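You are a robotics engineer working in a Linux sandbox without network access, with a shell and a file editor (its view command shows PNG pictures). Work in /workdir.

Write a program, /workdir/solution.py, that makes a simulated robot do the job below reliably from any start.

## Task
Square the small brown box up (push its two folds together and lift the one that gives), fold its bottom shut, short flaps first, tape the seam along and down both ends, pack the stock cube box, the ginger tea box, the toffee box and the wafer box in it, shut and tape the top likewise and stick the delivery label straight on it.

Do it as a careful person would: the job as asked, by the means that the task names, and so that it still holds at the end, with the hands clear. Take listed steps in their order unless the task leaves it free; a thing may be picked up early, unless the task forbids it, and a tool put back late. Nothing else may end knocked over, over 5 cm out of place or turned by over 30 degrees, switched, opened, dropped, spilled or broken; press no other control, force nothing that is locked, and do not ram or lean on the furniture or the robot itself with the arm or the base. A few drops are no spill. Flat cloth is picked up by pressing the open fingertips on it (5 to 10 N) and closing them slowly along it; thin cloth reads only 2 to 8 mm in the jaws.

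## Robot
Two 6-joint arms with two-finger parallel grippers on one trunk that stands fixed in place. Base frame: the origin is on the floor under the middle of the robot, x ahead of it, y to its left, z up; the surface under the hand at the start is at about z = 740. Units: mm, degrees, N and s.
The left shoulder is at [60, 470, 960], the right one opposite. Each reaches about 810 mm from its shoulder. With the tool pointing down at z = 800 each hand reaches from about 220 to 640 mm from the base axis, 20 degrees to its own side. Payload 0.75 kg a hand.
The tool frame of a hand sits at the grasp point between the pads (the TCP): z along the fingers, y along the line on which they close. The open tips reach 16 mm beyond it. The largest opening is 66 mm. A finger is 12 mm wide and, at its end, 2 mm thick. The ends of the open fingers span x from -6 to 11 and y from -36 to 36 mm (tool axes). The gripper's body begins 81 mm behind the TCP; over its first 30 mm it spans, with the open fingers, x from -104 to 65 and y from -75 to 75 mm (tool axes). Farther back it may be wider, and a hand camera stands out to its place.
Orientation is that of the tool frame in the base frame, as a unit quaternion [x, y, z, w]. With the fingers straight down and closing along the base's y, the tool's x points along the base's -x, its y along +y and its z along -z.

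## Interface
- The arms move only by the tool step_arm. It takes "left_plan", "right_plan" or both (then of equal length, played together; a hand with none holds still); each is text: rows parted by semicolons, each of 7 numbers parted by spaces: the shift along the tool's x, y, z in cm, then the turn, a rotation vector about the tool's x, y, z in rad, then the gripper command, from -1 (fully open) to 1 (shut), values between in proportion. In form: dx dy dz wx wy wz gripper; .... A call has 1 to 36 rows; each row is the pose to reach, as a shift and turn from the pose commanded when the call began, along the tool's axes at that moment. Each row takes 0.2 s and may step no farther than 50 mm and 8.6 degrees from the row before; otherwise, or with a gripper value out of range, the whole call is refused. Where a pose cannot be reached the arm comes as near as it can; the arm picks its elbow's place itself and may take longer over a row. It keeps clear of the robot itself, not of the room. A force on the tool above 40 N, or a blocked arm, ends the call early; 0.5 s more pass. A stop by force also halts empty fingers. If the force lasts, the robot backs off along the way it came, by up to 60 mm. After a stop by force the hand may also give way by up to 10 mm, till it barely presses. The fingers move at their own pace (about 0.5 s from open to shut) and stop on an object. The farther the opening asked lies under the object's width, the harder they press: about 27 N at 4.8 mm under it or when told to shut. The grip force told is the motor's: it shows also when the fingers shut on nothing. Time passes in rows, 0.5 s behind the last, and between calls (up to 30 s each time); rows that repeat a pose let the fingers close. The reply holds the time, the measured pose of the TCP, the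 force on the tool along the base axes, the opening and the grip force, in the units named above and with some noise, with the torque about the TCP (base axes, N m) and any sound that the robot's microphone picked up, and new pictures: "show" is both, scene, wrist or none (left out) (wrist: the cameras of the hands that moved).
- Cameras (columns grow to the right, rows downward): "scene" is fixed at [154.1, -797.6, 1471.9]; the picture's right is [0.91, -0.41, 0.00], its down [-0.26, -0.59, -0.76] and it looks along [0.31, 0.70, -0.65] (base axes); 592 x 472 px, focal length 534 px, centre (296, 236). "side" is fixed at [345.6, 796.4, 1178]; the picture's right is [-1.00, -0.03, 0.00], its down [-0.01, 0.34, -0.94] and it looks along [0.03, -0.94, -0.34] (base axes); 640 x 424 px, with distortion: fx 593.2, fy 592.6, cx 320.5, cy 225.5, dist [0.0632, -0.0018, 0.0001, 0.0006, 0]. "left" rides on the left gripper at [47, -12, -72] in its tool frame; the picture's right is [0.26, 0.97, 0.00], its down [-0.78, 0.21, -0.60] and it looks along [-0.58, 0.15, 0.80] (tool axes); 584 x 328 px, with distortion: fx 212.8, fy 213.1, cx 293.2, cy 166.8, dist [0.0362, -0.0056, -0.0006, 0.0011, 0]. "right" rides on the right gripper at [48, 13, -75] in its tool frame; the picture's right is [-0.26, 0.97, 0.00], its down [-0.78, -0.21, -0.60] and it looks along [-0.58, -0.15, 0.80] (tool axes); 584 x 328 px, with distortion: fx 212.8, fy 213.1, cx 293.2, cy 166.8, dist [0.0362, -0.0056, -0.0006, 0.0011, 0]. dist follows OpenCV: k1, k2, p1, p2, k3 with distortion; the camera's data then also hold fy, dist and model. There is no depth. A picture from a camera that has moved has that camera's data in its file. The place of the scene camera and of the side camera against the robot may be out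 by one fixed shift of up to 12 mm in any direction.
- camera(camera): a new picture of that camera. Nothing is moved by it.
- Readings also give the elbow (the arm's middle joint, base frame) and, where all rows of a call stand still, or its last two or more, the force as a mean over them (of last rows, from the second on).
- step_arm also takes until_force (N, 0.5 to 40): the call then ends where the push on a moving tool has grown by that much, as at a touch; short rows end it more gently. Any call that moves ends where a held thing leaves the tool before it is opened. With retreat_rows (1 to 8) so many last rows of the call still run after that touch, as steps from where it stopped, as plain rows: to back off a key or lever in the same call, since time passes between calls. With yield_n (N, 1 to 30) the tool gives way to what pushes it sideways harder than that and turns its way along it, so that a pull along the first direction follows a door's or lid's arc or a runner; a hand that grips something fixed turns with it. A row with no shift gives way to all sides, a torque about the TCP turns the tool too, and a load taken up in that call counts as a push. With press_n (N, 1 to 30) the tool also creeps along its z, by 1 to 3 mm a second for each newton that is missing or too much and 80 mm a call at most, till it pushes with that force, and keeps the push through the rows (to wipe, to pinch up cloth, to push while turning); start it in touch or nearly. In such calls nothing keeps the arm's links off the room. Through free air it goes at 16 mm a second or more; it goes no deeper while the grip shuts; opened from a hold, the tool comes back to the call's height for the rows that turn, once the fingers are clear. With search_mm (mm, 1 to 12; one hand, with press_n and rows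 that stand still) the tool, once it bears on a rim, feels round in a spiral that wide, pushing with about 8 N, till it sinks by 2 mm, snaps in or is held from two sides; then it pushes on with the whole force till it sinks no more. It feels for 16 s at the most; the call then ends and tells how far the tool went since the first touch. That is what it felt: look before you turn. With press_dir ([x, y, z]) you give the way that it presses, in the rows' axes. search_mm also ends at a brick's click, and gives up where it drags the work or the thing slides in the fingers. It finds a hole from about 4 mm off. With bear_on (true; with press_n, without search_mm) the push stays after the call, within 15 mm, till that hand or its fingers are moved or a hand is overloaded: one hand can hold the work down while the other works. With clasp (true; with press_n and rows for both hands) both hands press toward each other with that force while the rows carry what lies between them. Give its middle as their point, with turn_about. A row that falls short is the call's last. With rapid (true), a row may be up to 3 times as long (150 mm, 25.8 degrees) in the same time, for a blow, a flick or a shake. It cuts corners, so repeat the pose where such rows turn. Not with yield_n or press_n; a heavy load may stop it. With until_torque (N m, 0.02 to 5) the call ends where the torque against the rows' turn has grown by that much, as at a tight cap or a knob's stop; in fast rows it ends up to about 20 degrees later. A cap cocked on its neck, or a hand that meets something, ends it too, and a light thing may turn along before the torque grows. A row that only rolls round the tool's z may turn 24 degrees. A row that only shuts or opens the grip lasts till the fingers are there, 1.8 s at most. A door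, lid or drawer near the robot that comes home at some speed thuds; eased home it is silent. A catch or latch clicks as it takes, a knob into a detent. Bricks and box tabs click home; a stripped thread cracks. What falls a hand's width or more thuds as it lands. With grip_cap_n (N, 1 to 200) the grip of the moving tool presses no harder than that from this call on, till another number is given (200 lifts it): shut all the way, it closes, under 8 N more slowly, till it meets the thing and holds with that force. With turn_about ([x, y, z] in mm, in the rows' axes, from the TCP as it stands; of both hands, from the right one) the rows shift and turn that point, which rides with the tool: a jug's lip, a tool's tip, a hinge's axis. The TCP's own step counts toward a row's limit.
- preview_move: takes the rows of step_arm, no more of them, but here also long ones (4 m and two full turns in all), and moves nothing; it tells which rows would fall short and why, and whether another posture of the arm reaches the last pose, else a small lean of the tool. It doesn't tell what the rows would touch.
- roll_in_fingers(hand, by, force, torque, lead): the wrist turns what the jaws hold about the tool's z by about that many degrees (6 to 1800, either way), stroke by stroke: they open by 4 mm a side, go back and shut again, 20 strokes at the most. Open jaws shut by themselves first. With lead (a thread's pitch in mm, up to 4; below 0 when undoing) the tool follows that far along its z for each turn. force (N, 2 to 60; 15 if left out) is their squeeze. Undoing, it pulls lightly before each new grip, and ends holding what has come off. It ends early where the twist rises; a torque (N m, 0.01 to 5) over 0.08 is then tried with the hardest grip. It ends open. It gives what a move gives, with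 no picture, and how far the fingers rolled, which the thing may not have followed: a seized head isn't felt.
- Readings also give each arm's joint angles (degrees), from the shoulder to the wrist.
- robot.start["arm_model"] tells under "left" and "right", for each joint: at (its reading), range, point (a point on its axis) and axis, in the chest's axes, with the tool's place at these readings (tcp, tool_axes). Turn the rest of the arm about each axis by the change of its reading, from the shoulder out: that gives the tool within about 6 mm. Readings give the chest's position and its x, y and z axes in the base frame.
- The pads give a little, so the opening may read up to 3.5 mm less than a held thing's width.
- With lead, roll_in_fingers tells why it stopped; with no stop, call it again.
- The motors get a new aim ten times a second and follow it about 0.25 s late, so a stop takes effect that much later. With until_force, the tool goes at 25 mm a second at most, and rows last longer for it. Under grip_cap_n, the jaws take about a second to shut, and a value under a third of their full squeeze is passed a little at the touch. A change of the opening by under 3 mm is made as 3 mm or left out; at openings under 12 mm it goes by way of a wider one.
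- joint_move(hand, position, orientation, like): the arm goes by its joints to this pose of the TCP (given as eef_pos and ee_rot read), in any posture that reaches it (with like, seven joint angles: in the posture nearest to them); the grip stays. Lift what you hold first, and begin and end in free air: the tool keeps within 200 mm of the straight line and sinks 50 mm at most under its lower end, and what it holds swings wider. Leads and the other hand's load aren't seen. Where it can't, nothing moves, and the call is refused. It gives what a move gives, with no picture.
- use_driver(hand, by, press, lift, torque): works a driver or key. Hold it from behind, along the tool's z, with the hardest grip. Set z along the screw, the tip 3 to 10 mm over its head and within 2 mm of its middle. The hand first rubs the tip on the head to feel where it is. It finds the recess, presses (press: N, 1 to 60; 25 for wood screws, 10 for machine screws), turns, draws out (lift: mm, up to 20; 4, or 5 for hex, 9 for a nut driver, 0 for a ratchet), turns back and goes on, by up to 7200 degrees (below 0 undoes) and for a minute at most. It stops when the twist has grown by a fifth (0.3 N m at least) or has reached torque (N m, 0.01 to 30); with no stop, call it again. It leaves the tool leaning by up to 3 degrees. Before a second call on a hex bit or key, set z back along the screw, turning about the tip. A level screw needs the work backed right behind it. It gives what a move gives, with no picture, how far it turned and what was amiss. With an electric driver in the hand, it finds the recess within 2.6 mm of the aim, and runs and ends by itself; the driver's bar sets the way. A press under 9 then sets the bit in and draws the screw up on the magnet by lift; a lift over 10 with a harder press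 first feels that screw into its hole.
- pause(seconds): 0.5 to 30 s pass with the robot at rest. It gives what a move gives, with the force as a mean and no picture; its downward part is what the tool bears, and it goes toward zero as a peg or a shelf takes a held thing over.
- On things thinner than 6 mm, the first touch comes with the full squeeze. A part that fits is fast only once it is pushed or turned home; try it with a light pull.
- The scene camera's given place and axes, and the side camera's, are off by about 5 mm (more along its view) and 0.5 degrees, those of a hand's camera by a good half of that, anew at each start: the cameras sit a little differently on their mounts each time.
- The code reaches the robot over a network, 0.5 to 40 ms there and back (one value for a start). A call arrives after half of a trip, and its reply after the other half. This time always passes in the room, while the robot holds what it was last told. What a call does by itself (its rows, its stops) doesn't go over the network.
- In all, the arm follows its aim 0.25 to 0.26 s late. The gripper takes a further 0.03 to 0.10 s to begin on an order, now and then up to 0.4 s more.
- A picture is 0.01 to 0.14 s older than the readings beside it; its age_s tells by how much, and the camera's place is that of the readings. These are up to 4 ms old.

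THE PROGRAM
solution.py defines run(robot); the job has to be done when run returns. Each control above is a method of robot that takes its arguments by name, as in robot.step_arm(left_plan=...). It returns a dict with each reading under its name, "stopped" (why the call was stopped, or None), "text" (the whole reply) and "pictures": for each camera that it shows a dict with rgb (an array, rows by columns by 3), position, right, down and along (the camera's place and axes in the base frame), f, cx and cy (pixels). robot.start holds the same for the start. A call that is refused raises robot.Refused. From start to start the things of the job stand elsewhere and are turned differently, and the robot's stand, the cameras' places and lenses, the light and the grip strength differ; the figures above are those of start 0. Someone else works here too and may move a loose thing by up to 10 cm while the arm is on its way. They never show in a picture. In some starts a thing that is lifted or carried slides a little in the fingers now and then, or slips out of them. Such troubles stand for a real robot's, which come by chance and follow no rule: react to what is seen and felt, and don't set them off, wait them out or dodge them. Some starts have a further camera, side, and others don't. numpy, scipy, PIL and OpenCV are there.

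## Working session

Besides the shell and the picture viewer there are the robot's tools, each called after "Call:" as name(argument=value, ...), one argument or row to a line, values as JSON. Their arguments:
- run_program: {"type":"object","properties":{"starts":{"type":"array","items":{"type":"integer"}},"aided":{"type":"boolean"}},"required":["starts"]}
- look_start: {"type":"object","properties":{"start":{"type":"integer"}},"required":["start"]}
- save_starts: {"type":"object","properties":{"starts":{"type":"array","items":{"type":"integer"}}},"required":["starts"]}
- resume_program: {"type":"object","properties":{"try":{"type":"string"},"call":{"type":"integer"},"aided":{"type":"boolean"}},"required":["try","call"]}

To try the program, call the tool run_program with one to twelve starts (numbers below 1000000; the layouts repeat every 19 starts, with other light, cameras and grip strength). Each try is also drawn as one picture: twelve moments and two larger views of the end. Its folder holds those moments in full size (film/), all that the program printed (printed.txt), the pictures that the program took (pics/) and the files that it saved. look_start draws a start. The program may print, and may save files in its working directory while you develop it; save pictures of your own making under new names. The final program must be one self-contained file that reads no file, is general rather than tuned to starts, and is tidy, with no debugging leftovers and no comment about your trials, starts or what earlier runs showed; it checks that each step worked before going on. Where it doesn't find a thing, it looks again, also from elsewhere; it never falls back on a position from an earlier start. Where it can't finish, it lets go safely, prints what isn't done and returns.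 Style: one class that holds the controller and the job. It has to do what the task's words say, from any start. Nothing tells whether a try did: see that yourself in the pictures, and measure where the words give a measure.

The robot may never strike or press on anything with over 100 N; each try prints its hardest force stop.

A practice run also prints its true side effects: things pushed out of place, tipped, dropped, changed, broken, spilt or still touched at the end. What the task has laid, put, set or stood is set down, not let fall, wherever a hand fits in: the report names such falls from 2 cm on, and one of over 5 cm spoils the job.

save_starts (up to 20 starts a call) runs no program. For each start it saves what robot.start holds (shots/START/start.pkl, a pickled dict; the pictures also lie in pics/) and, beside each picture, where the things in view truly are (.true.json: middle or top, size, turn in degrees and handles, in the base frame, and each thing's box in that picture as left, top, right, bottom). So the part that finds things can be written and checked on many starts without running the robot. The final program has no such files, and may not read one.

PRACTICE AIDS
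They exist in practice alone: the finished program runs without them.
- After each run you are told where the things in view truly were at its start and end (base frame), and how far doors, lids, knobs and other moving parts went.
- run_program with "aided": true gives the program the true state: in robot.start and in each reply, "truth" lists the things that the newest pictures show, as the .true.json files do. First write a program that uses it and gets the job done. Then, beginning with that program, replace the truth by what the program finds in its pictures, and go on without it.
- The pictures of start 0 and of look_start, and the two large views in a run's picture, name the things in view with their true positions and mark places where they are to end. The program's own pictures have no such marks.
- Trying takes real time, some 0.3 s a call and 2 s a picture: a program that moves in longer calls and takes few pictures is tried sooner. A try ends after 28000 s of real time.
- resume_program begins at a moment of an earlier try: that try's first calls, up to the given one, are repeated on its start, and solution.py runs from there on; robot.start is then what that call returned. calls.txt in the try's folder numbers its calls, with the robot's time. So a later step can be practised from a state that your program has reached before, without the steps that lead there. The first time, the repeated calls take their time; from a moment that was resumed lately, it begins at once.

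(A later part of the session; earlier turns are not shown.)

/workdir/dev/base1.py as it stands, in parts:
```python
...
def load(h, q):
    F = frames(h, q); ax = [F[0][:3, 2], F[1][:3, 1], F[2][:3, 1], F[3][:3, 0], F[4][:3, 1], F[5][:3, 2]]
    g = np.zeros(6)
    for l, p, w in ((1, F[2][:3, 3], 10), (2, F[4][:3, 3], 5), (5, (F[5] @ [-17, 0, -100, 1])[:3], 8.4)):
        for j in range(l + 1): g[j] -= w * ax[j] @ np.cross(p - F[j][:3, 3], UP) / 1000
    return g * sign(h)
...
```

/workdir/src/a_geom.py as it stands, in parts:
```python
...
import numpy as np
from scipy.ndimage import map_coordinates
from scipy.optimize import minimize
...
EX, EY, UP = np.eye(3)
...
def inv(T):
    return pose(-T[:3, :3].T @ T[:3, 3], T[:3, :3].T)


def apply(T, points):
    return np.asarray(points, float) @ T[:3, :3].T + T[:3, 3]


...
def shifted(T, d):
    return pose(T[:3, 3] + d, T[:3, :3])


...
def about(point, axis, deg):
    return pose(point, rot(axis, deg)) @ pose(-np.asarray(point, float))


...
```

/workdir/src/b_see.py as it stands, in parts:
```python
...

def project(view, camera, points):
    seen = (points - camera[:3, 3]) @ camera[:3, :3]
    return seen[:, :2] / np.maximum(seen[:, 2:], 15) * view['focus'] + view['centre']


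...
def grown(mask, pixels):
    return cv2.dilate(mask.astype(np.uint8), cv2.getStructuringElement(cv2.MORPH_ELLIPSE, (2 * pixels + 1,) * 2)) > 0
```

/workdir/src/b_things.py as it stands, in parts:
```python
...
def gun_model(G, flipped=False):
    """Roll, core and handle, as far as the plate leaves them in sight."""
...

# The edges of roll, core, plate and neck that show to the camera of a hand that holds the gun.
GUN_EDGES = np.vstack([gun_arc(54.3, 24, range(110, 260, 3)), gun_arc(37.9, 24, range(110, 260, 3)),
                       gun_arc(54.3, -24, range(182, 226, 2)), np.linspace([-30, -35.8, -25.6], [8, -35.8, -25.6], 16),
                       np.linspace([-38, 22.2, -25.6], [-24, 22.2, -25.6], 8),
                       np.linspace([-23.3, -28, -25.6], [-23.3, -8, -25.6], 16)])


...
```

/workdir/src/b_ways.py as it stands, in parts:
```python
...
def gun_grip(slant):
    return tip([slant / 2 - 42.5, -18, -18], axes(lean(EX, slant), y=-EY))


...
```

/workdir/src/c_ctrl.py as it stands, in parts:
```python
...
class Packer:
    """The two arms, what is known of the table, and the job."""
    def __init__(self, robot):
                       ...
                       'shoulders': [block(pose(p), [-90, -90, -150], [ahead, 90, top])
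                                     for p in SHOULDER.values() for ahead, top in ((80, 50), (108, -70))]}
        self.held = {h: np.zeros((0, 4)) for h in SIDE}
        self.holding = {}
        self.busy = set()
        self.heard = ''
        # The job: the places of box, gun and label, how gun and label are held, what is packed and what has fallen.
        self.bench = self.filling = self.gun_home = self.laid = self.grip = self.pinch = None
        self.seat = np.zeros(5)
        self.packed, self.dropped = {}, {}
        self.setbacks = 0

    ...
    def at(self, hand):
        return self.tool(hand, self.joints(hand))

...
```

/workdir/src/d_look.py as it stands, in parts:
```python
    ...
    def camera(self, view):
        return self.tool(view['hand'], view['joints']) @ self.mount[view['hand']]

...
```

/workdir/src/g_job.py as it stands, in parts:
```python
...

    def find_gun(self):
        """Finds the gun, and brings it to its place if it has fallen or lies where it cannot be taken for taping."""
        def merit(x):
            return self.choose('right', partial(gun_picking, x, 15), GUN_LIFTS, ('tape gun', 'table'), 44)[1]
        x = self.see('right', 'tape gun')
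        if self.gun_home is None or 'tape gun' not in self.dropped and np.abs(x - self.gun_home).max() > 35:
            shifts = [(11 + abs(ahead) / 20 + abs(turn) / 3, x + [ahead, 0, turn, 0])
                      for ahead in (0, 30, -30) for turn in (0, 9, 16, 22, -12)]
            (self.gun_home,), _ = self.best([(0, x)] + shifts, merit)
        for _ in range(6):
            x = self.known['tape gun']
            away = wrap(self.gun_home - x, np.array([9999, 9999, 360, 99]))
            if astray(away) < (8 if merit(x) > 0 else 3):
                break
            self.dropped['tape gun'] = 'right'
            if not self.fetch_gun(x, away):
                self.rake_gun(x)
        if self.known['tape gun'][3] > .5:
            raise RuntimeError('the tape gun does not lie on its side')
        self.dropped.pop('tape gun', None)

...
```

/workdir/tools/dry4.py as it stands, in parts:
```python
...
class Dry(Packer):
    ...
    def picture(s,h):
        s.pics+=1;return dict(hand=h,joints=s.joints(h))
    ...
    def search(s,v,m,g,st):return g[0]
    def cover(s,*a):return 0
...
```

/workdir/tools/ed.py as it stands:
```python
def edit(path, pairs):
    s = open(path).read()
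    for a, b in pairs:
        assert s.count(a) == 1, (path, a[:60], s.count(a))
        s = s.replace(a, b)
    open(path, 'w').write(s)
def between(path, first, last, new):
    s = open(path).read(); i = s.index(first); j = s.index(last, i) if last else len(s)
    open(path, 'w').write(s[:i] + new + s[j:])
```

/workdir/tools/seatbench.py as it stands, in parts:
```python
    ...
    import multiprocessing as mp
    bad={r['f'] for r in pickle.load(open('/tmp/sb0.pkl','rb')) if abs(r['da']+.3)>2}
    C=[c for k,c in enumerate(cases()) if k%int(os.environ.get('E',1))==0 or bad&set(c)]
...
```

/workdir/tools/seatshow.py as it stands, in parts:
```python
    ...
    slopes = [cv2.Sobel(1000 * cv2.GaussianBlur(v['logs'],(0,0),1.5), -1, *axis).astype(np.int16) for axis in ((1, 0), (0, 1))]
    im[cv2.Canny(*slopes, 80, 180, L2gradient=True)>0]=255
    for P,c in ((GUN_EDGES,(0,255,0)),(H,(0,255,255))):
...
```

View /workdir/view/a.png

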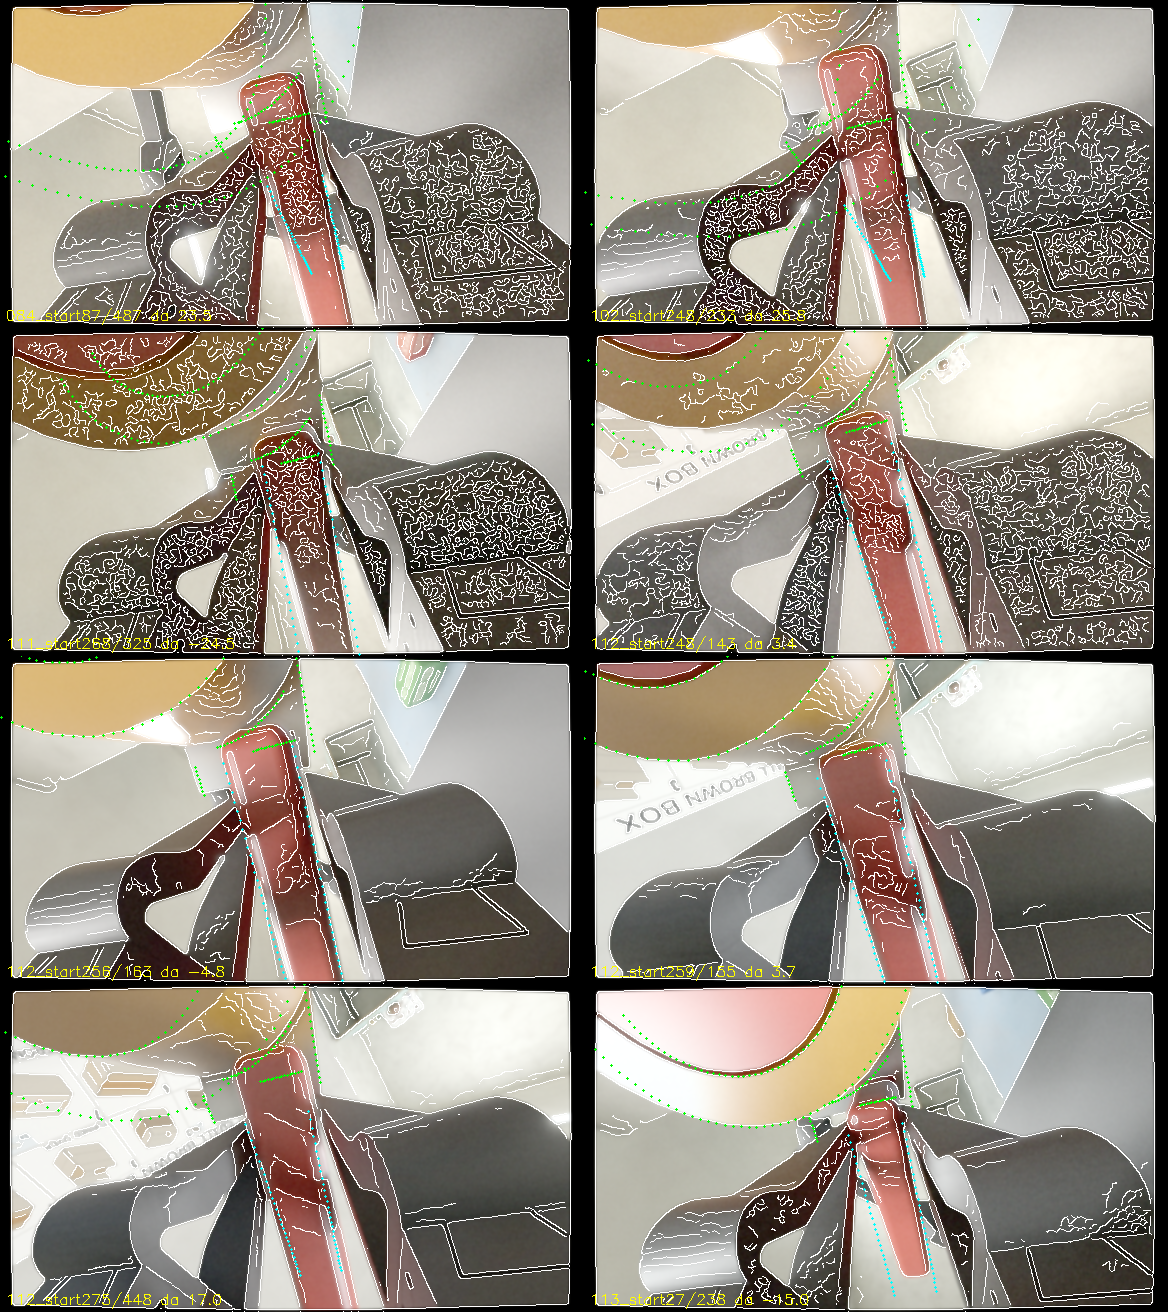

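```bash
cd /workdir && cat > /tmp/v2.py <<'E'
from scipy.ndimage import gaussian_filter
P_=lambda n,d:float(os.environ.get(n,d))
BL,LO,HI,HN,SL,CO,CS,OUT=P_('BL',.8),P_('LO',90),P_('HI',200),int(P_('HN',20)),P_('SL',10),P_('CO',.65),P_('CS',3),P_('OUT',.9)
GUN_EDGES=np.vstack([*[np.linspace([-32,y,11],[-72,y,11],HN) for y in (-28.7,-7.3)],GUN_EDGES])
def edge_map(view):
    logs=cv2.GaussianBlur(view['logs'],(0,0),BL)
    slopes = [cv2.Sobel(1000 * logs, -1, *axis).astype(np.int16) for axis in ((1, 0), (0, 1))]
    double=((slopes[0]+1j*slopes[1])**2).sum(-1)
    return (cv2.Canny(*slopes, LO, HI, L2gradient=True)>0)&(abs(gaussian_filter(double,CS))>CO*gaussian_filter(abs(double),CS))
def see_gun(self, again=False):
    def gun(s):
        return shifted(about([2, 0, 4], UP, s[4]) @ about([2, 0, 4], EY, s[0]), s[1:4]) @ inv(gun_grip(11))
    def points(s):
        G=gun(s);P=GUN_EDGES.copy()
        if apply(inv(G),self.mount['right'][:3,3])[0]<-23.3:P[-16:]=np.linspace([-23.3,-25,11],[-23.3,-11,11],16)
        return apply(G,P)
    def matches(points, width):
        pixels = project(view, self.mount['right'], points.reshape(-1,3))
        misses = map_coordinates(to_edge, pixels.T[::-1], order=1, cval=OUT * width)
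        return np.exp(-(misses / width) ** 2).reshape(points.shape[:-1]).sum(-1)
    def misfit(s, width):
        slid = again * min((((s - self.seat) / [.8, 1, 2, 1, 9]) ** 2).sum(), SL)
        return slid + ((s / [20, 8, 2, 5, 1.5]) ** 2).sum() - matches(points(s), width)
    view = self.picture('right')
    e=edge_map(view)&~grown(view['logs'].max(-1)<2.6,6)
    to_edge = cv2.distanceTransform(np.uint8(~e), cv2.DIST_L2, 0)
    shifts=np.mgrid[-14:29:2,-2:3:2,-10:17:2].reshape(3,-1).T
    fits=[np.r_[a,shifts[matches(apply(gun([a,0,0,0,1]),GUN_EDGES[::2])+shifts[:,None],5).argmax()],1] for a in range(-42,31,2)]
    for width, count in ((5, 10), (3, 6), (1.7, 3)):
        fits = sorted(fits, key=partial(misfit, width=width))[:count] + [self.seat]
        fits = [minimize(misfit, s, width, options=dict(eps=.03, maxiter=25)).x for s in fits]
    self.seat = min(fits, key=partial(misfit, width=1.7))
    self.q=-misfit(self.seat,1.7)/len(GUN_EDGES)
    self.grip = inv(gun(self.seat * [1, 1, 1, 1, 0]))
Packer.see_gun=see_gun
E
time E=8 python3 tools/seatbench.py /tmp/sb2.pkl /tmp/v2.py
python3 - <<'E'
exec(open('/workdir/tools/ed.py').read())
edit('/workdir/tools/seatshow.py',[("im[cv2.Canny(*slopes, 80, 180, L2gradient=True)>0]=255","im[edge_map(v)]=0")])
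E
```

```text
129 median -0.35 mad 0.75; >2: 9 >3: 4 >5: 2 cpu 1.68
0 [-0.2  0.2  2.4 -5.1 -5.9] [0.5 3.7 3.4 6.2 5. ]
1 [-0.1  1.2  2.6 -5.9 -5.3] [0.6 3.3 3.6 4.4 6. ]
2 [-0.9  1.4  2.5 -3.5 -5.5] [0.9 3.5 3.2 4.1 5.1]
102_start248/233 2 [ 19. -15.  -2.  -9.   2.] true angle 16 da 23.6 [29 11 32] 22.4 q 0.44
112_start275/448 1 [27.  4. -2.  3.  2.] true angle 24 da 39.2 [12 4 15] 21.8 q 0.46
113_start268/237 2 [-7.  3.  1. -3.  0.] true angle 14 da -4.2 [-1 0 -7] 22.1 q 0.59
113_start27/238 2 [ 5. -3. -0. 15.  2.] true angle 2 da -3.4 [4 4 2] 21.8 q 0.55
real	2m5.492s
user	3m49.797s
sys	0m0.307s
```

```bash
cd /workdir && python3 - <<'E'
import pickle,numpy as np
R=pickle.load(open('/tmp/sb2.pkl','rb'))
for r in R:
    if abs(r['da']+.3)>1.7: print(r['f'],r['k'],np.round(r['seat']),round(r['da'],1),round(r['q'],2),r['w'])
print(np.round(np.percentile([r['q'] for r in R],[0,5,10,25,50,75]),2))
E
python3 tools/seatshow.py /tmp/sb2.pkl /tmp/v2.py 084_start87/487 102_start248/233 113_start268/237 112_start275/448 113_start27/238 112_start256/163
```

```text
091_start96/495 2 [-5.  0.  0. -1.  1.] -2.2 0.6 21.8
102_start248/233 2 [ 19. -15.  -2.  -9.   2.] 23.6 0.44 22.4
107_start262/213 2 [-6.  1. -3. -4.  1.] -2.4 0.64 21.9
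111_start268/434 2 [-5.  1.  2. -2.  1.] -2.7 0.64 22.3
111_start268/742 2 [-7.  2.  2. -2.  1.] -3.0 0.6 21.8
112_start259/161 2 [-11.   7.  -0.  -6.   2.] -3.2 0.53 22.1
112_start275/448 1 [27.  4. -2.  3.  2.] 39.2 0.46 21.8
113_start268/237 2 [-7.  3.  1. -3.  0.] -4.2 0.59 22.1
113_start27/232 1 [ 4. -4. -0. 19. -0.] 2.0 0.58 21.8
113_start27/238 2 [ 5. -3. -0. 15.  2.] -3.4 0.55 21.8
[0.44 0.56 0.6  0.63 0.66 0.69]
```

View /workdir/view/a.png

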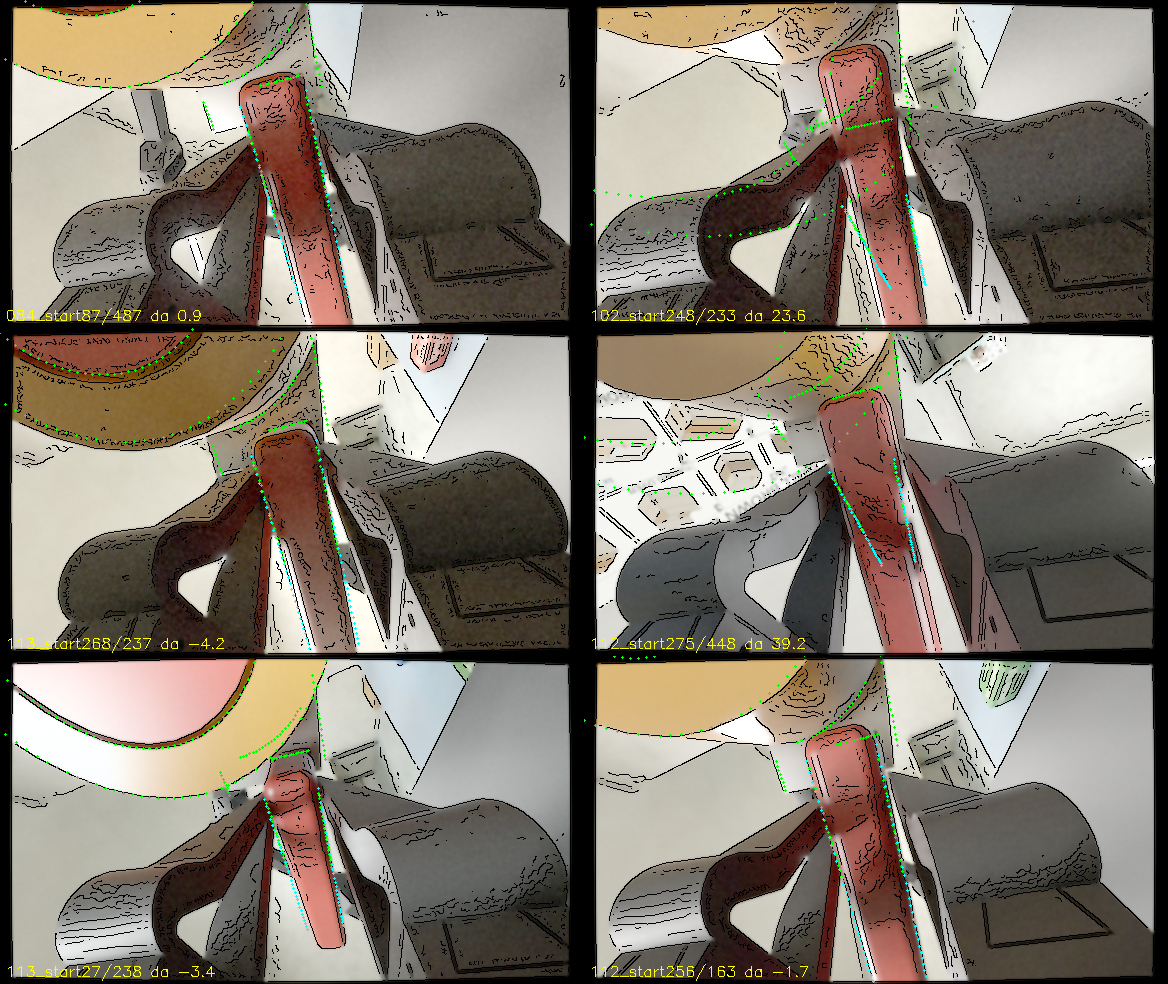

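```bash
cd /workdir && python3 - <<'E'
import pickle,numpy as np
R=pickle.load(open('/tmp/sb0.pkl','rb'))
for k in range(3):
    S=[r for r in R if r['k']==k]
    print(k,np.round(np.percentile([11-r['ta'] for r in S],[0,1,5,50,95,99,100]),1),[np.round(np.percentile([r['seat'][i] for r in S],[0,1,5,50,95,99,100])) for i in (1,2,3,4)])
exec(open('/workdir/tools/ed.py').read())
import shutil;shutil.copy('/tmp/v2.py','/tmp/v3.py')
edit('/tmp/v3.py',[("((s / [20, 8, 2, 5, 1.5]) ** 2)","(((s-[-5,2,0,0,1]) / [5, 8, 2, 5, 1.5]) ** 2)"),
("""    shifts=np.mgrid[-14:29:2,-2:3:2,-10:17:2].reshape(3,-1).T
    fits=[np.r_[a,shifts[matches(apply(gun([a,0,0,0,1]),GUN_EDGES[::2])+shifts[:,None],5).argmax()],1] for a in range(-42,31,2)]
""","""    shifts=np.mgrid[-14:29:2,-2:3:2,-10:19:2].reshape(3,-1).T
    fits=[np.r_[a,shift,1] for a in range(-26,15,2) for shift in shifts[matches(apply(gun([a,0,0,0,1]),GUN_EDGES[::2])+shifts[:,None],5).argsort()[-6:]]]
    fits=sorted(fits,key=lambda s:self.cover([view],gun_model(self.at('right')@gun(s))))[-60:]
""")])
E
time E=8 python3 tools/seatbench.py /tmp/sb3.pkl /tmp/v3.py
```

```text
0 [-14.  -10.8  -8.   -5.   -3.2  -1.8   1.5] [array([-5., -4., -2.,  1.,  5.,  7.,  9.]), array([-3., -3., -2., -0.,  1.,  1.,  2.]), array([-6., -5., -4., -2.,  1.,  5., 13.]), array([-1., -0., -0.,  0.,  1.,  1.,  2.])]
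1 [-13.  -12.4 -10.5  -4.9  -2.6  -1.1   1.6] [array([-5., -5., -2.,  1.,  5.,  6.,  9.]), array([-3., -3., -2., -1.,  1.,  2.,  2.]), array([-6., -5., -4., -2.,  2.,  5., 10.]), array([-1., -1., -1., -0.,  1.,  1.,  1.])]
2 [-10.4 -10.3  -7.9  -3.1  -0.7   2.4   8.8] [array([-5., -5., -2.,  1.,  6.,  8., 10.]), array([-3., -3., -2., -1.,  1.,  2.,  2.]), array([-6., -5., -5., -2.,  1.,  5., 10.]), array([-0.,  0.,  1.,  1.,  3.,  3.,  4.])]
129 median -0.35 mad 0.67; >2: 5 >3: 3 >5: 1 cpu 1.62
0 [-0.3  0.2  2.4 -5.2 -5.9] [0.5 3.7 3.5 5.9 4.6]
1 [-0.   1.2  2.6 -6.  -5.3] [0.7 3.3 3.8 4.6 5.7]
2 [-0.8  0.7  3.  -3.7 -5.5] [1.  3.3 2.9 3.9 4.8]
111_start268/239 2 [-6.  3.  2. -2.  1.] true angle 13 da -3.9 [1 0 -10] 22.1 q 0.61
112_start275/448 1 [-8.  8. -0.  1.  1.] true angle 24 da 4.3 [5 2 -7] 21.8 q 0.54
113_start27/238 2 [-1. -6. -0. 11.  2.] true angle 2 da -10.1 [6 4 1] 21.8 q 0.50
real	2m1.022s
user	3m41.757s
sys	0m0.210s
```

```bash
cd /workdir && cp -r src bak/src113 && head -14 src/a_geom.py && sed -n 60,115p src/b_see.py && python3 - <<'E'
exec(open('/workdir/tools/ed.py').read())
s=open('src/g_job.py').read()
a=s.index("    def see_gun(");b=s.index("    def find_gun(")
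s=s[:a]+'''    def see_gun(self, again=False):
        """Finds how the gun sits in the jaws, by its edges and its colours. It seldom slides again."""
        def gun(s):
            return shifted(about([2, 0, 4], UP, s[4]) @ about([2, 0, 4], EY, s[0]), s[1:4]) @ inv(gun_grip(11))

        def matches(points, width):
            pixels = project(view, self.mount['right'], points.reshape(-1, 3))
            misses = map_coordinates(to_edge, pixels.T[::-1], order=1, cval=.9 * width)
            return np.exp(-(misses / width) ** 2).reshape(points.shape[:-1]).sum(-1)

        def misfit(s, width):
            slid = again * min((((s - self.seat) / [.8, 1, 2, 1, 9]) ** 2).sum(), 10)
            return slid + (((s - SEAT) / [5, 8, 2, 5, 1.5]) ** 2).sum() - matches(apply(gun(s), GUN_EDGES), width)
        view, shifts = self.picture('right'), np.mgrid[-14:29:2, -2:3:2, -10:19:2].reshape(3, -1).T
        to_edge, fits = edge_distances(view), []
        for angle in range(-26, 15, 2):
            scores = matches(apply(gun([angle, 0, 0, 0, 1]), GUN_EDGES[::2]) + shifts[:, None], 5)
            fits += [np.r_[angle, shift, 1] for shift in shifts[scores.argsort()[-6:]]]
        fits = sorted(fits, key=lambda s: self.cover([view], gun_model(self.at('right') @ gun(s))))[-60:]
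        for width, count in ((5, 10), (3, 6), (1.7, 3)):
            fits = sorted(fits, key=partial(misfit, width=width))[:count] + [self.seat]
            fits = [minimize(misfit, s, width, options=dict(eps=.03, maxiter=25)).x for s in fits]
        self.seat = min(fits, key=partial(misfit, width=1.7))
        self.grip = inv(gun(self.seat * [1, 1, 1, 1, 0]))

'''+s[b:]
open('src/g_job.py','w').write(s)
edit('src/b_things.py',[("""# The edges of roll, core, plate and neck that show to the camera of a hand that holds the gun.
""","""# How the gun mostly sits in the jaws (turn about their axis, shift, twist), and the edges of roll, core, plate and
# handle that then show to the hand's camera.
SEAT = np.array([-5, 2, 0, 0, 1])
"""),("""                       np.linspace([-23.3, -28, -25.6], [-23.3, -8, -25.6], 16)])
""","""                       np.linspace([-23.3, -28, -25.6], [-23.3, -8, -25.6], 16),
                       np.linspace([-23.3, -25, 11], [-23.3, -11, 11], 10),
                       *[np.linspace([-32, y, 11], [-72, y, 11], 20) for y in (-28.7, -7.3)]])
""")])
edit('src/b_see.py',[("""def project(view""",'''def edge_distances(view):
    """For each pixel, how far it is to an edge. What does not keep its direction is no edge but grain."""
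    logs = 1000 * cv2.GaussianBlur(view['logs'], (0, 0), .8)
    slopes = [cv2.Sobel(logs, -1, *axis).astype(np.int16) for axis in ((1, 0), (0, 1))]
    doubled = ((slopes[0] + 1j * slopes[1]) ** 2).sum(-1)
    grain = np.abs(gaussian_filter(doubled, 3)) < .65 * gaussian_filter(np.abs(doubled), 3)
    plain = (cv2.Canny(*slopes, 90, 200, L2gradient=True) == 0) | grain | grown(view['logs'].max(-1) < 2.6, 6)
    return cv2.distanceTransform(plain.astype(np.uint8), cv2.DIST_L2, 0)


def project(view''')])
edit('src/a_geom.py',[("from scipy.ndimage import map_coordinates","from scipy.ndimage import gaussian_filter, map_coordinates")])
edit('src/c_ctrl.py',[("self.seat = np.zeros(5)","self.seat = SEAT")])
E
time python3 tools/seatbench.py /tmp/sb4.pkl
```

```text
"""Squares a flat carton, tapes its bottom, packs four small boxes, tapes its top and labels it.

Lengths are in mm, angles in degrees (joint angles in radians), poses are 4 x 4 matrices.
"""
import itertools
import math
import re
from functools import partial

import cv2
import numpy as np
from scipy.ndimage import map_coordinates
from scipy.optimize import minimize
from scipy.spatial.transform import Rotation
        view[look] = np.where(own, 1, doubtful - 1).astype(np.float32)
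    return view[look]


def project(view, camera, points):
    seen = (points - camera[:3, 3]) @ camera[:3, :3]
    return seen[:, :2] / np.maximum(seen[:, 2:], 15) * view['focus'] + view['centre']


def rays(view, pixels):
    """Directions of pixels in the camera's frame."""
    return unit(np.concatenate([(pixels - view['centre']) / view['focus'], np.ones_like(pixels[..., :1])], -1))


def outline(view, pixels, groups):
    """The mask that convex shapes cover, and the corners round each. A group lists a shape's rows of pixels."""
    mask = np.zeros(view['colours'].shape, np.uint8)
    hulls = [group[cv2.convexHull(pixels[group].astype(np.float32), returnPoints=False)[:, 0]] for group in groups]
    for hull in hulls:
        cv2.fillConvexPoly(mask, np.rint(pixels[hull] * 8).astype(np.int32), 1, shift=3)
    return mask, hulls


def edges(view, look, pixels, groups, width):
    """Seeks the picture's edges across a model's outline.

    Gives A and b such that A @ pixels.ravel() - b are the distances to them, and the number of places sought.
    """
    mask, hulls = outline(view, pixels, groups)
    first, second = np.concatenate(hulls), np.concatenate([np.roll(hull, -1) for hull in hulls])
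    counts = (np.linalg.norm(pixels[second] - pixels[first], axis=1) / 5).astype(int)
    share = np.concatenate([(np.arange(n) + .75) / (n + .5) for n in counts])[:, None]
    first, second = np.repeat(first, counts), np.repeat(second, counts)
    points = pixels[first] * (1 - share) + pixels[second] * share
    normals = unit(pixels[second] - pixels[first]) @ [[0, -1], [1, 0]]

    def across(image, steps, order=0):
        return map_coordinates(image, (points[:, None] + steps[..., None] * normals[:, None]).T[::-1], order=order).T

    steps = np.arange(-width - 4., width + 5)
    profile = across(evidence(view, look), steps)
    sought = ~across(mask, np.array([2., 4.])).any(1) & (np.abs(profile[:, width + 2:width + 7]).min(1) > 0)
    step = np.lib.stride_tricks.sliding_window_view(profile, 8, 1) @ [1, 1, 1, 1, -1, -1, -1, -1]
    worth = np.where(step >= 6, np.cumsum(profile, 1)[:, 3:-4] - .5 * np.abs(steps[3:-4]), -999)
    found = steps[3:-4][worth.argmax(1)] + .5
    shades = np.stack([across(layer, found[:, None] + np.arange(-4., 5), 1) for layer in view['layers']], -1)
    slope = np.maximum((np.diff(shades, axis=1) * (shades[:, -2:-1] - shades[:, 1:2])).sum(-1), 1e-3) ** 3
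    found += slope @ np.arange(-3.5, 4) / slope.sum(1)
    good = ~across(mask, np.array([2., 4.])).any(1) & (step.max(1, initial=0) >= 6)
    A = np.zeros((len(points), *pixels.shape))
    A[np.arange(len(A)), first], A[np.arange(len(A)), second] = normals * (1 - share), normals * share
    return A[good].reshape(-1, pixels.size), ((points * normals).sum(1) + found)[good], (sought | good).sum()


def grown(mask, pixels):
    return cv2.dilate(mask.astype(np.uint8), cv2.getStructuringElement(cv2.MORPH_ELLIPSE, (2 * pixels + 1,) * 2)) > 0
641 median -0.26 mad 0.61; >2: 7 >3: 2 >5: 1 cpu 1.59
0 [-0.1  0.1  0.8 -4.6 -4.7] [0.6 3.9 3.4 6.  5.2]
1 [-0.2  0.8  1.  -5.3 -5.2] [0.5 3.6 4.2 4.6 4.8]
2 [-0.7  1.3  2.1 -1.8 -4.2] [0.7 3.3 3.1 4.5 4.4]
107_start256/160 2 [-6. -0.  2.  3.  2.] true angle 14 da -3.3 [1 -1 -6] 22.0 q 0.00
113_start27/238 2 [-1. -6. -0. 11.  2.] true angle 2 da -9.8 [6 4 1] 21.8 q 0.00
real	9m8.073s
user	17m59.626s
sys	0m0.648s
```

```bash
cd /workdir; cp /tmp/sb4.pkl tools/; python3 tools/nearend.py '08[145]*' '09[157]*' '10[127]*' '11[123]*' > /tmp/ne.txt; python3 - <<'E'
import pickle,numpy as np
R=pickle.load(open('/tmp/sb4.pkl','rb'))
res={}
for l in open('/tmp/ne.txt'):
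    w=l.split();res[w[0].replace('_','_start')+'/%03d'%(int(w[1])-1)]=w[3]+' '+l.split('|')[1].strip()
for i,r in enumerate(R):
    if r['k']==0:
        s=r['seat'];nxt=[q['seat'] for q in R[i+1:i+3] if q['k']>0];o=res.get(r['f'],'?')
        odd=abs(s[0]+5)>4 or s[1]>6 or s[1]<-4 or s[3]>3
        if odd or ('gaps' in o or 'not cut' in o) and r['f']>'09': print('ODD' if odd else '   ',r['f'],*[np.round(a[[0,1,3]]).astype(int) for a in [s]+nxt],o)
E
```

```text
ODD 085_start104/152 [-5 -4 -4] [-5 -5 -4] [-4 -5 -5] 1 TTT
ODD 091_start102/146 [-1  7  1] [-1  6  1] [0 9 1] 1 TTT
    091_start114/165 [-5  3 -2] [-6  3 -2] [-5  3 -3] 1 TF !the tape has gaps
ODD 091_start114/467 [-9  6 -1] [-8  6 -1] [-11   8  -1] 1 TTT
ODD 091_start125/173 [-12  -5  -3] [-11  -5  -3] [-10  -5  -2] 1 TTT
    091_start96/136 [-5  2  0] [-6  3  0] [-5  1 -2] 1 F !the tape has gaps
    095_start222/173 [-4  4 -3] [-4  4 -3] [ 1  9 -4] 4 !the tape was not cut
    095_start223/408 [-4  1 -3] [-3  0 -3] [-1  0 -3] 1 TF !the tape has gaps
ODD 097_start222/172 [ 1  2 -2] [ 1  2 -2] [ 1  1 -3] 4 !the tape was not cut
    097_start228/432 [-4  3 -1] [-3  3 -1] [-2  2 -2] 1 TF !the tape has gaps
    101_start241/508 [-5  1 -3] [-5  1 -3] [-4  1 -3] 1 F !the tape has gaps
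ODD 102_start248/222 [-6  0  4] [-7  2  4] [-6 14  6] 4 !the tape was not cut
ODD 102_start250/425 [-13   1   0] [-13   0   0] [-11   0   0] 1 TTT
ODD 102_start251/132 [-6  7 -2] [-6  6 -2] [-3  6 -3] 1 TTT
ODD 102_start253/202 [-11   5   1] [-11   5   1] 0 !a move is out of reach
ODD 107_start256/149 [-5 -1  6] [-6  1  6] [-6  0  3] 2 !the tape was not cut
ODD 107_start264/522 [-3 -5 -2] [-2 -5 -2] [-2 -5 -2] 1 TTT
ODD 111_start267/135 [-7  7  0] [-7  7  0] [-3  7  0] 1 !a move was stopped in ro
ODD 111_start267/441 [-10   7   0] [-9  6  1] [-8 12  1] 4 TTF !the tape has gaps
    111_start268/228 [-6  2 -2] [-6  3 -1] [-3  2 -2] 4 TTF !the tape has gaps
    111_start268/314 [-6  3 -3] [-7  3 -2] [-3  3 -3] 4 TTF !the tape has gaps
ODD 111_start273/221 [-13   2  -2] [-13   2  -2] [-8  1 -3] 1 TTT
ODD 112_start222/175 [-5  9 -2] [-5  9 -2] [-4  8 -3] 1 TTT
ODD 112_start248/447 [-10   0  -2] [-12   2  -2] [-11   1  -2] 2 TTT
    112_start256/152 [-7  6 -3] [-11   8  -2] [-8 12 -3] 4 !the tape was not cut
ODD 112_start256/466 [-4  4  5] [-6  6  6] [-5  6  5] 1 !an arm could not follow
ODD 112_start264/193 [-6  6 -1] [-6  6 -1] [-4  6 -2] 1 TTT
    112_start273/160 [-5 -2  0] [-4 -3 -1] [-1 -3 -1] 1 TF !the tape has gaps
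ODD 112_start273/464 [-10   3  -1] [-11   3  -1] [-3  2 -2] 1 TTT
ODD 113_start102/167 [-10   1  -3] [-10   0  -3] [-3 -1 -4] 1 TF !the tape has gaps
    113_start256/471 [-6  0 -3] [-7  1 -3] [-4  0 -3] 4 !the tape was not cut
ODD 113_start27/221 [-3 -6 16] [ 1 -4 16] [-1 -6 11] 4 !the tape was not cut
ODD 113_start7/178 [-4 -2  5] [-6 -2  5] [-3 -3  4] 1 TTT
    113_start7/467 [-6  0 -2] [-8  1 -2] [-4  1 -1] 4 !the tape was not cut
```

```bash
cd /workdir && python3 - <<'E'
import re,pickle,cv2,numpy as np,os,glob
ims=[]
for r in ('091_start114','095_start223','097_start228','112_start273','113_start102','091_start96','101_start241'):
    L=open('runs/%s/log.txt'%r).read();n=int(re.search(r'TROUBLE (\d+).*gaps',L)[1])
    d=pickle.load(open('runs/%s/%03d.pk'%(r,n),'rb'));im=np.ascontiguousarray(d['p']['rgb'][...,::-1]);cv2.putText(im,r,(5,320),0,.6,(0,255,255),2);ims.append(im)
    print(r);
    for l in L.split('\n'):
        m=re.match(r'(> )?(\d+) ',l)
        if m and n-45<int(m[2])<n and (('land' in l or 'tape/roll/' in l) or 'heard' in l): print('  ',re.sub(r'seal\S+ t=\d+ \| R \[.*?\]','',l)[:150])
ims.append(0*ims[0])
cv2.imwrite('view/a.png',np.vstack([np.hstack(ims[k:k+2]) for k in range(0,8,2)]))
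E
```

```text
091_start114
   166  e[-2 -1 -6] F[-2 0 -2] w21.9 | | phi 150 t89 roller [135 1 16] fk [134 -3 12] box [-0 1 0]
   > 167 heard: rip
   > 168 heard: rip
   169  e[2 0 -7] F[5 1 -5] w21.9 | | phi 108 t88 roller [105 3 76] fk [106 -0 74] box [-0 1 0]
   171  e[1 -2 12] F[4 0 6] w21.9 | | phi 96 t90 roller [50 6 66] fk [54 5 64] box [-0 1 0]
   > 171 heard: rip, rip
   173  e[1 -2 12] F[2 2 4] w21.9 | | phi 96 t90 roller [-98 5 66] fk [-94 6 64] box [-0 1 0]
   > 173 heard: rip, rip, rip, rip
   174  e[1 -1 -5] F[2 -4 -4] w21.9 | | phi 48 t93 roller [-133 -1 50] fk [-126 -1 54] box [-0 1 0]
   175  e[1 -2 -4] F[1 -6 -2] w21.9 | | phi 7 t89 roller [-133 -2 46] fk [-128 -1 54] box [-0 1 0]
   > 177 heard: rip
   > 178 heard: rip
   > 180 heard: snap
   181  e[1 0 -6] F[0 1 -7] w23.0 | | phi 63 t90 roller [-175 -4 34] fk [-152 -1 43] box [-0 1 0]
095_start223
   409  e[-2 -0 -5] F[-6 -0 -2] w21.7 | | phi 149 t90 roller [134 0 17] fk [134 -1 12] box [-1 -2 -0]
   > 410 heard: rip
   > 411 heard: rip
   412  e[-0 1 -8] F[4 0 -6] w21.7 | | phi 109 t89 roller [100 -1 75] fk [103 -1 73] box [-1 -2 -0]
   414  e[2 1 13] F[4 0 4] w21.7 | | phi 96 t90 roller [50 1 66] fk [54 8 65] box [-1 -2 -0]
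   > 414 heard: rip, rip
   416  e[3 0 14] F[3 1 4] w21.7 | | phi 97 t90 roller [-100 3 66] fk [-95 10 66] box [-1 -2 -0]
   > 416 heard: rip, rip, rip, rip
   417  e[1 -1 -3] F[2 -3 -3] w21.7 | | phi 47 t92 roller [-128 -8 50] fk [-126 1 56] box [-1 -2 -0]
   418  e[-1 -2 -3] F[1 -4 -2] w21.7 | | phi 13 t78 roller [-130 -10 48] fk [-130 -1 55] box [-1 -2 -0]
   > 420 heard: rip
   > 421 heard: rip
   > 422 heard: snap, rip, snap
   423  e[0 -1 -6] F[1 0 -8] w22.0 | | phi 59 t90 roller [-160 -9 34] fk [-152 -2 42] box [4 -3 -0]
097_start228
   433  e[-4 -1 -7] F[-6 0 -2] w21.8 | | phi 150 t89 roller [135 3 14] fk [132 -3 11] box [4 2 -0]
   > 434 heard: rip
   > 435 heard: rip
   436  e[0 2 -8] F[5 1 -5] w21.8 | | phi 108 t88 roller [107 4 73] fk [102 1 74] box [3 2 -0]
   > 436 heard: rip
   438  e[1 -0 13] F[5 0 4] w21.8 | | phi 95 t90 roller [54 9 66] fk [55 7 64] box [3 2 -0]
   > 438 heard: rip, rip
   440  e[2 1 12] F[4 1 4] w21.8 | | phi 95 t90 roller [-94 10 65] fk [-95 10 64] box [3 2 -0]
   > 440 heard: rip, rip, rip, rip
   441  e[1 0 -5] F[0 -4 -3] w21.8 | | phi 46 t91 roller [-127 -2 53] fk [-127 -1 54] box [3 2 -0]
   442  e[0 1 -4] F[1 -4 -2] w21.8 | | phi 12 t77 roller [-131 -1 50] fk [-131 -1 55] box [3 2 -0]
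   > 444 heard: rip
   > 445 heard: rip
   > 446 heard: snap, rip, snap
   447  e[1 0 -7] F[0 -1 -7] w21.8 | | phi 58 t90 roller [-156 1 40] fk [-152 -0 42] box [3 2 -0]
112_start273
   161  e[-1 -0 -2] F[-5 0 -3] w21.8 | | phi 150 t90 roller [133 -6 17] fk [134 5 16] box [2 -13 -0]
   > 162 heard: rip
   > 163 heard: rip
   164  e[0 0 -3] F[6 1 -5] w21.8 | | phi 108 t88 roller [105 -12 75] fk [105 4 78] box [1 -13 -0]
   > 164 heard: rip
   166  e[-0 -2 17] F[4 0 5] w21.8 | | phi 96 t90 roller [50 -11 66] fk [54 7 69] box [1 -13 -0]
   > 166 heard: rip, rip
   168  e[2 -3 18] F[2 1 4] w21.8 | | phi 96 t90 roller [-98 -11 66] fk [-93 10 70] box [1 -13 -0]
   > 168 heard: rip, rip, rip, rip
   169  e[0 -1 -1] F[0 -4 -4] w21.8 | | phi 48 t91 roller [-129 -16 48] fk [-127 5 58] box [1 -13 -0]
   170  e[1 -1 0] F[2 -4 -2] w21.8 | | phi 7 t90 roller [-128 -13 46] fk [-129 6 58] box [1 -13 -0]
   > 172 heard: rip
   > 173 heard: rip
   > 175 heard: snap
   176  e[-1 -1 -3] F[-0 0 -7] w22.2 | | phi 59 t90 roller [-159 -14 36] fk [-152 3 46] box [11 -14 -0]
113_start102
   168  e[-2 0 -1] F[-2 0 -3] w21.8 | | phi 150 t90 roller [132 -4 18] fk [133 4 17] box [3 -5 0]
   > 169 heard: rip, rip
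   > 170 heard: rip
   171  e[1 0 -2] F[4 1 -2] w21.8 | | phi 108 t90 roller [104 -6 77] fk [105 3 78] box [-1 -5 0]
   173  e[1 -2 15] F[5 -0 4] w21.8 | | phi 96 t90 roller [50 -6 66] fk [56 8 66] box [-1 -5 0]
   > 173 heard: rip, rip
   175  e[1 -2 14] F[4 1 4] w21.8 | | phi 96 t91 roller [-100 -23 66] fk [-94 9 67] box [-1 -5 0]
   > 175 heard: rip, rip, rip
   176  e[0 -1 -1] F[1 -4 -4] w21.8 | | phi 48 t93 roller [-130 -21 51] fk [-125 5 58] box [-1 -5 0]
   177  e[0 -1 1] F[1 -4 -1] w21.8 | | phi 7 t91 roller [-132 -19 49] fk [-129 6 58] box [-1 -5 0]
   > 179 heard: snap, rip
   > 180 heard: rip
   > 182 heard: snap
   183  e[0 -1 -4] F[0 1 -7] w22.4 | | phi 61 t93 roller [-166 -7 36] fk [-152 4 45] box [6 -6 0]
091_start96
   137  e[-2 -1 -6] F[-2 -0 -3] w21.8 | | phi 149 t89 roller [131 1 17] fk [134 -2 12] box [-2 13 -0]
   > 138 heard: rip
   146  e[1 1 -7] F[5 2 -5] w21.8 | | phi 108 t90 roller [100 4 75] fk [105 -0 73] box [-2 13 -0]
   148  e[0 -1 12] F[3 1 6] w21.8 | btf 1 fbf 90 ftf 6 | phi 95 t90 roller [48 2 65] fk [56 5 63] box [-2 8 -0]
   > 148 heard: snap, rip, rip
   150  e[-0 -1 11] F[2 3 5] w21.8 | | phi 96 t89 roller [-100 0 66] fk [-97 5 63] box [-2 8 -0]
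   > 150 heard: rip, rip, rip, rip
   151  e[2 0 -5] F[1 -4 -5] w21.8 | | phi 50 t93 roller [-137 -6 48] fk [-127 0 54] box [-2 9 -0]
   152  e[1 -0 -4] F[2 -4 -2] w21.8 | | phi 7 t90 roller [-135 -6 45] fk [-129 -0 53] box [-2 9 -0]
   > 154 heard: rip
   > 155 heard: rip, rip
   > 157 heard: snap
   158  e[1 1 -7] F[-0 1 -7] w22.6 | | phi 61 t90 roller [-172 -11 33] fk [-151 -1 42] box [-1 8 -0]
101_start241
   509  e[-2 0 0] F[-6 -1 -2] w21.8 | | phi 150 t90 roller [137 -7 21] fk [133 0 18] box [4 1 -0]
   > 510 heard: rip
   518  e[-0 0 -2] F[6 1 -6] w21.8 | | phi 109 t90 roller [106 -6 79] fk [104 -0 78] box [5 1 -0]
   520  e[1 -1 12] F[4 0 3] w21.8 | | phi 96 t90 roller [55 -5 66] fk [55 6 63] box [5 1 -0]
   > 520 heard: snap, rip, rip
   522  e[1 -0 10] F[3 2 1] w21.8 | | phi 96 t90 roller [-93 -4 65] fk [-94 6 62] box [5 1 -0]
   > 522 heard: rip, rip, rip, rip
   523  e[1 -0 -1] F[2 -3 -3] w21.8 | | phi 48 t93 roller [-126 -7 56] fk [-126 1 58] box [5 1 -0]
   524  e[0 -1 1] F[1 -4 -2] w21.8 | | phi 13 t78 roller [-129 -8 55] fk [-129 -0 60] box [5 1 -0]
   > 526 heard: rip
   > 527 heard: rip
   > 528 heard: snap
   529  e[2 -2 -2] F[-0 -1 -8] w22.1 | | phi 59 t92 roller [-156 -4 45] fk [-150 -0 47] box [5 1 -0]
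```

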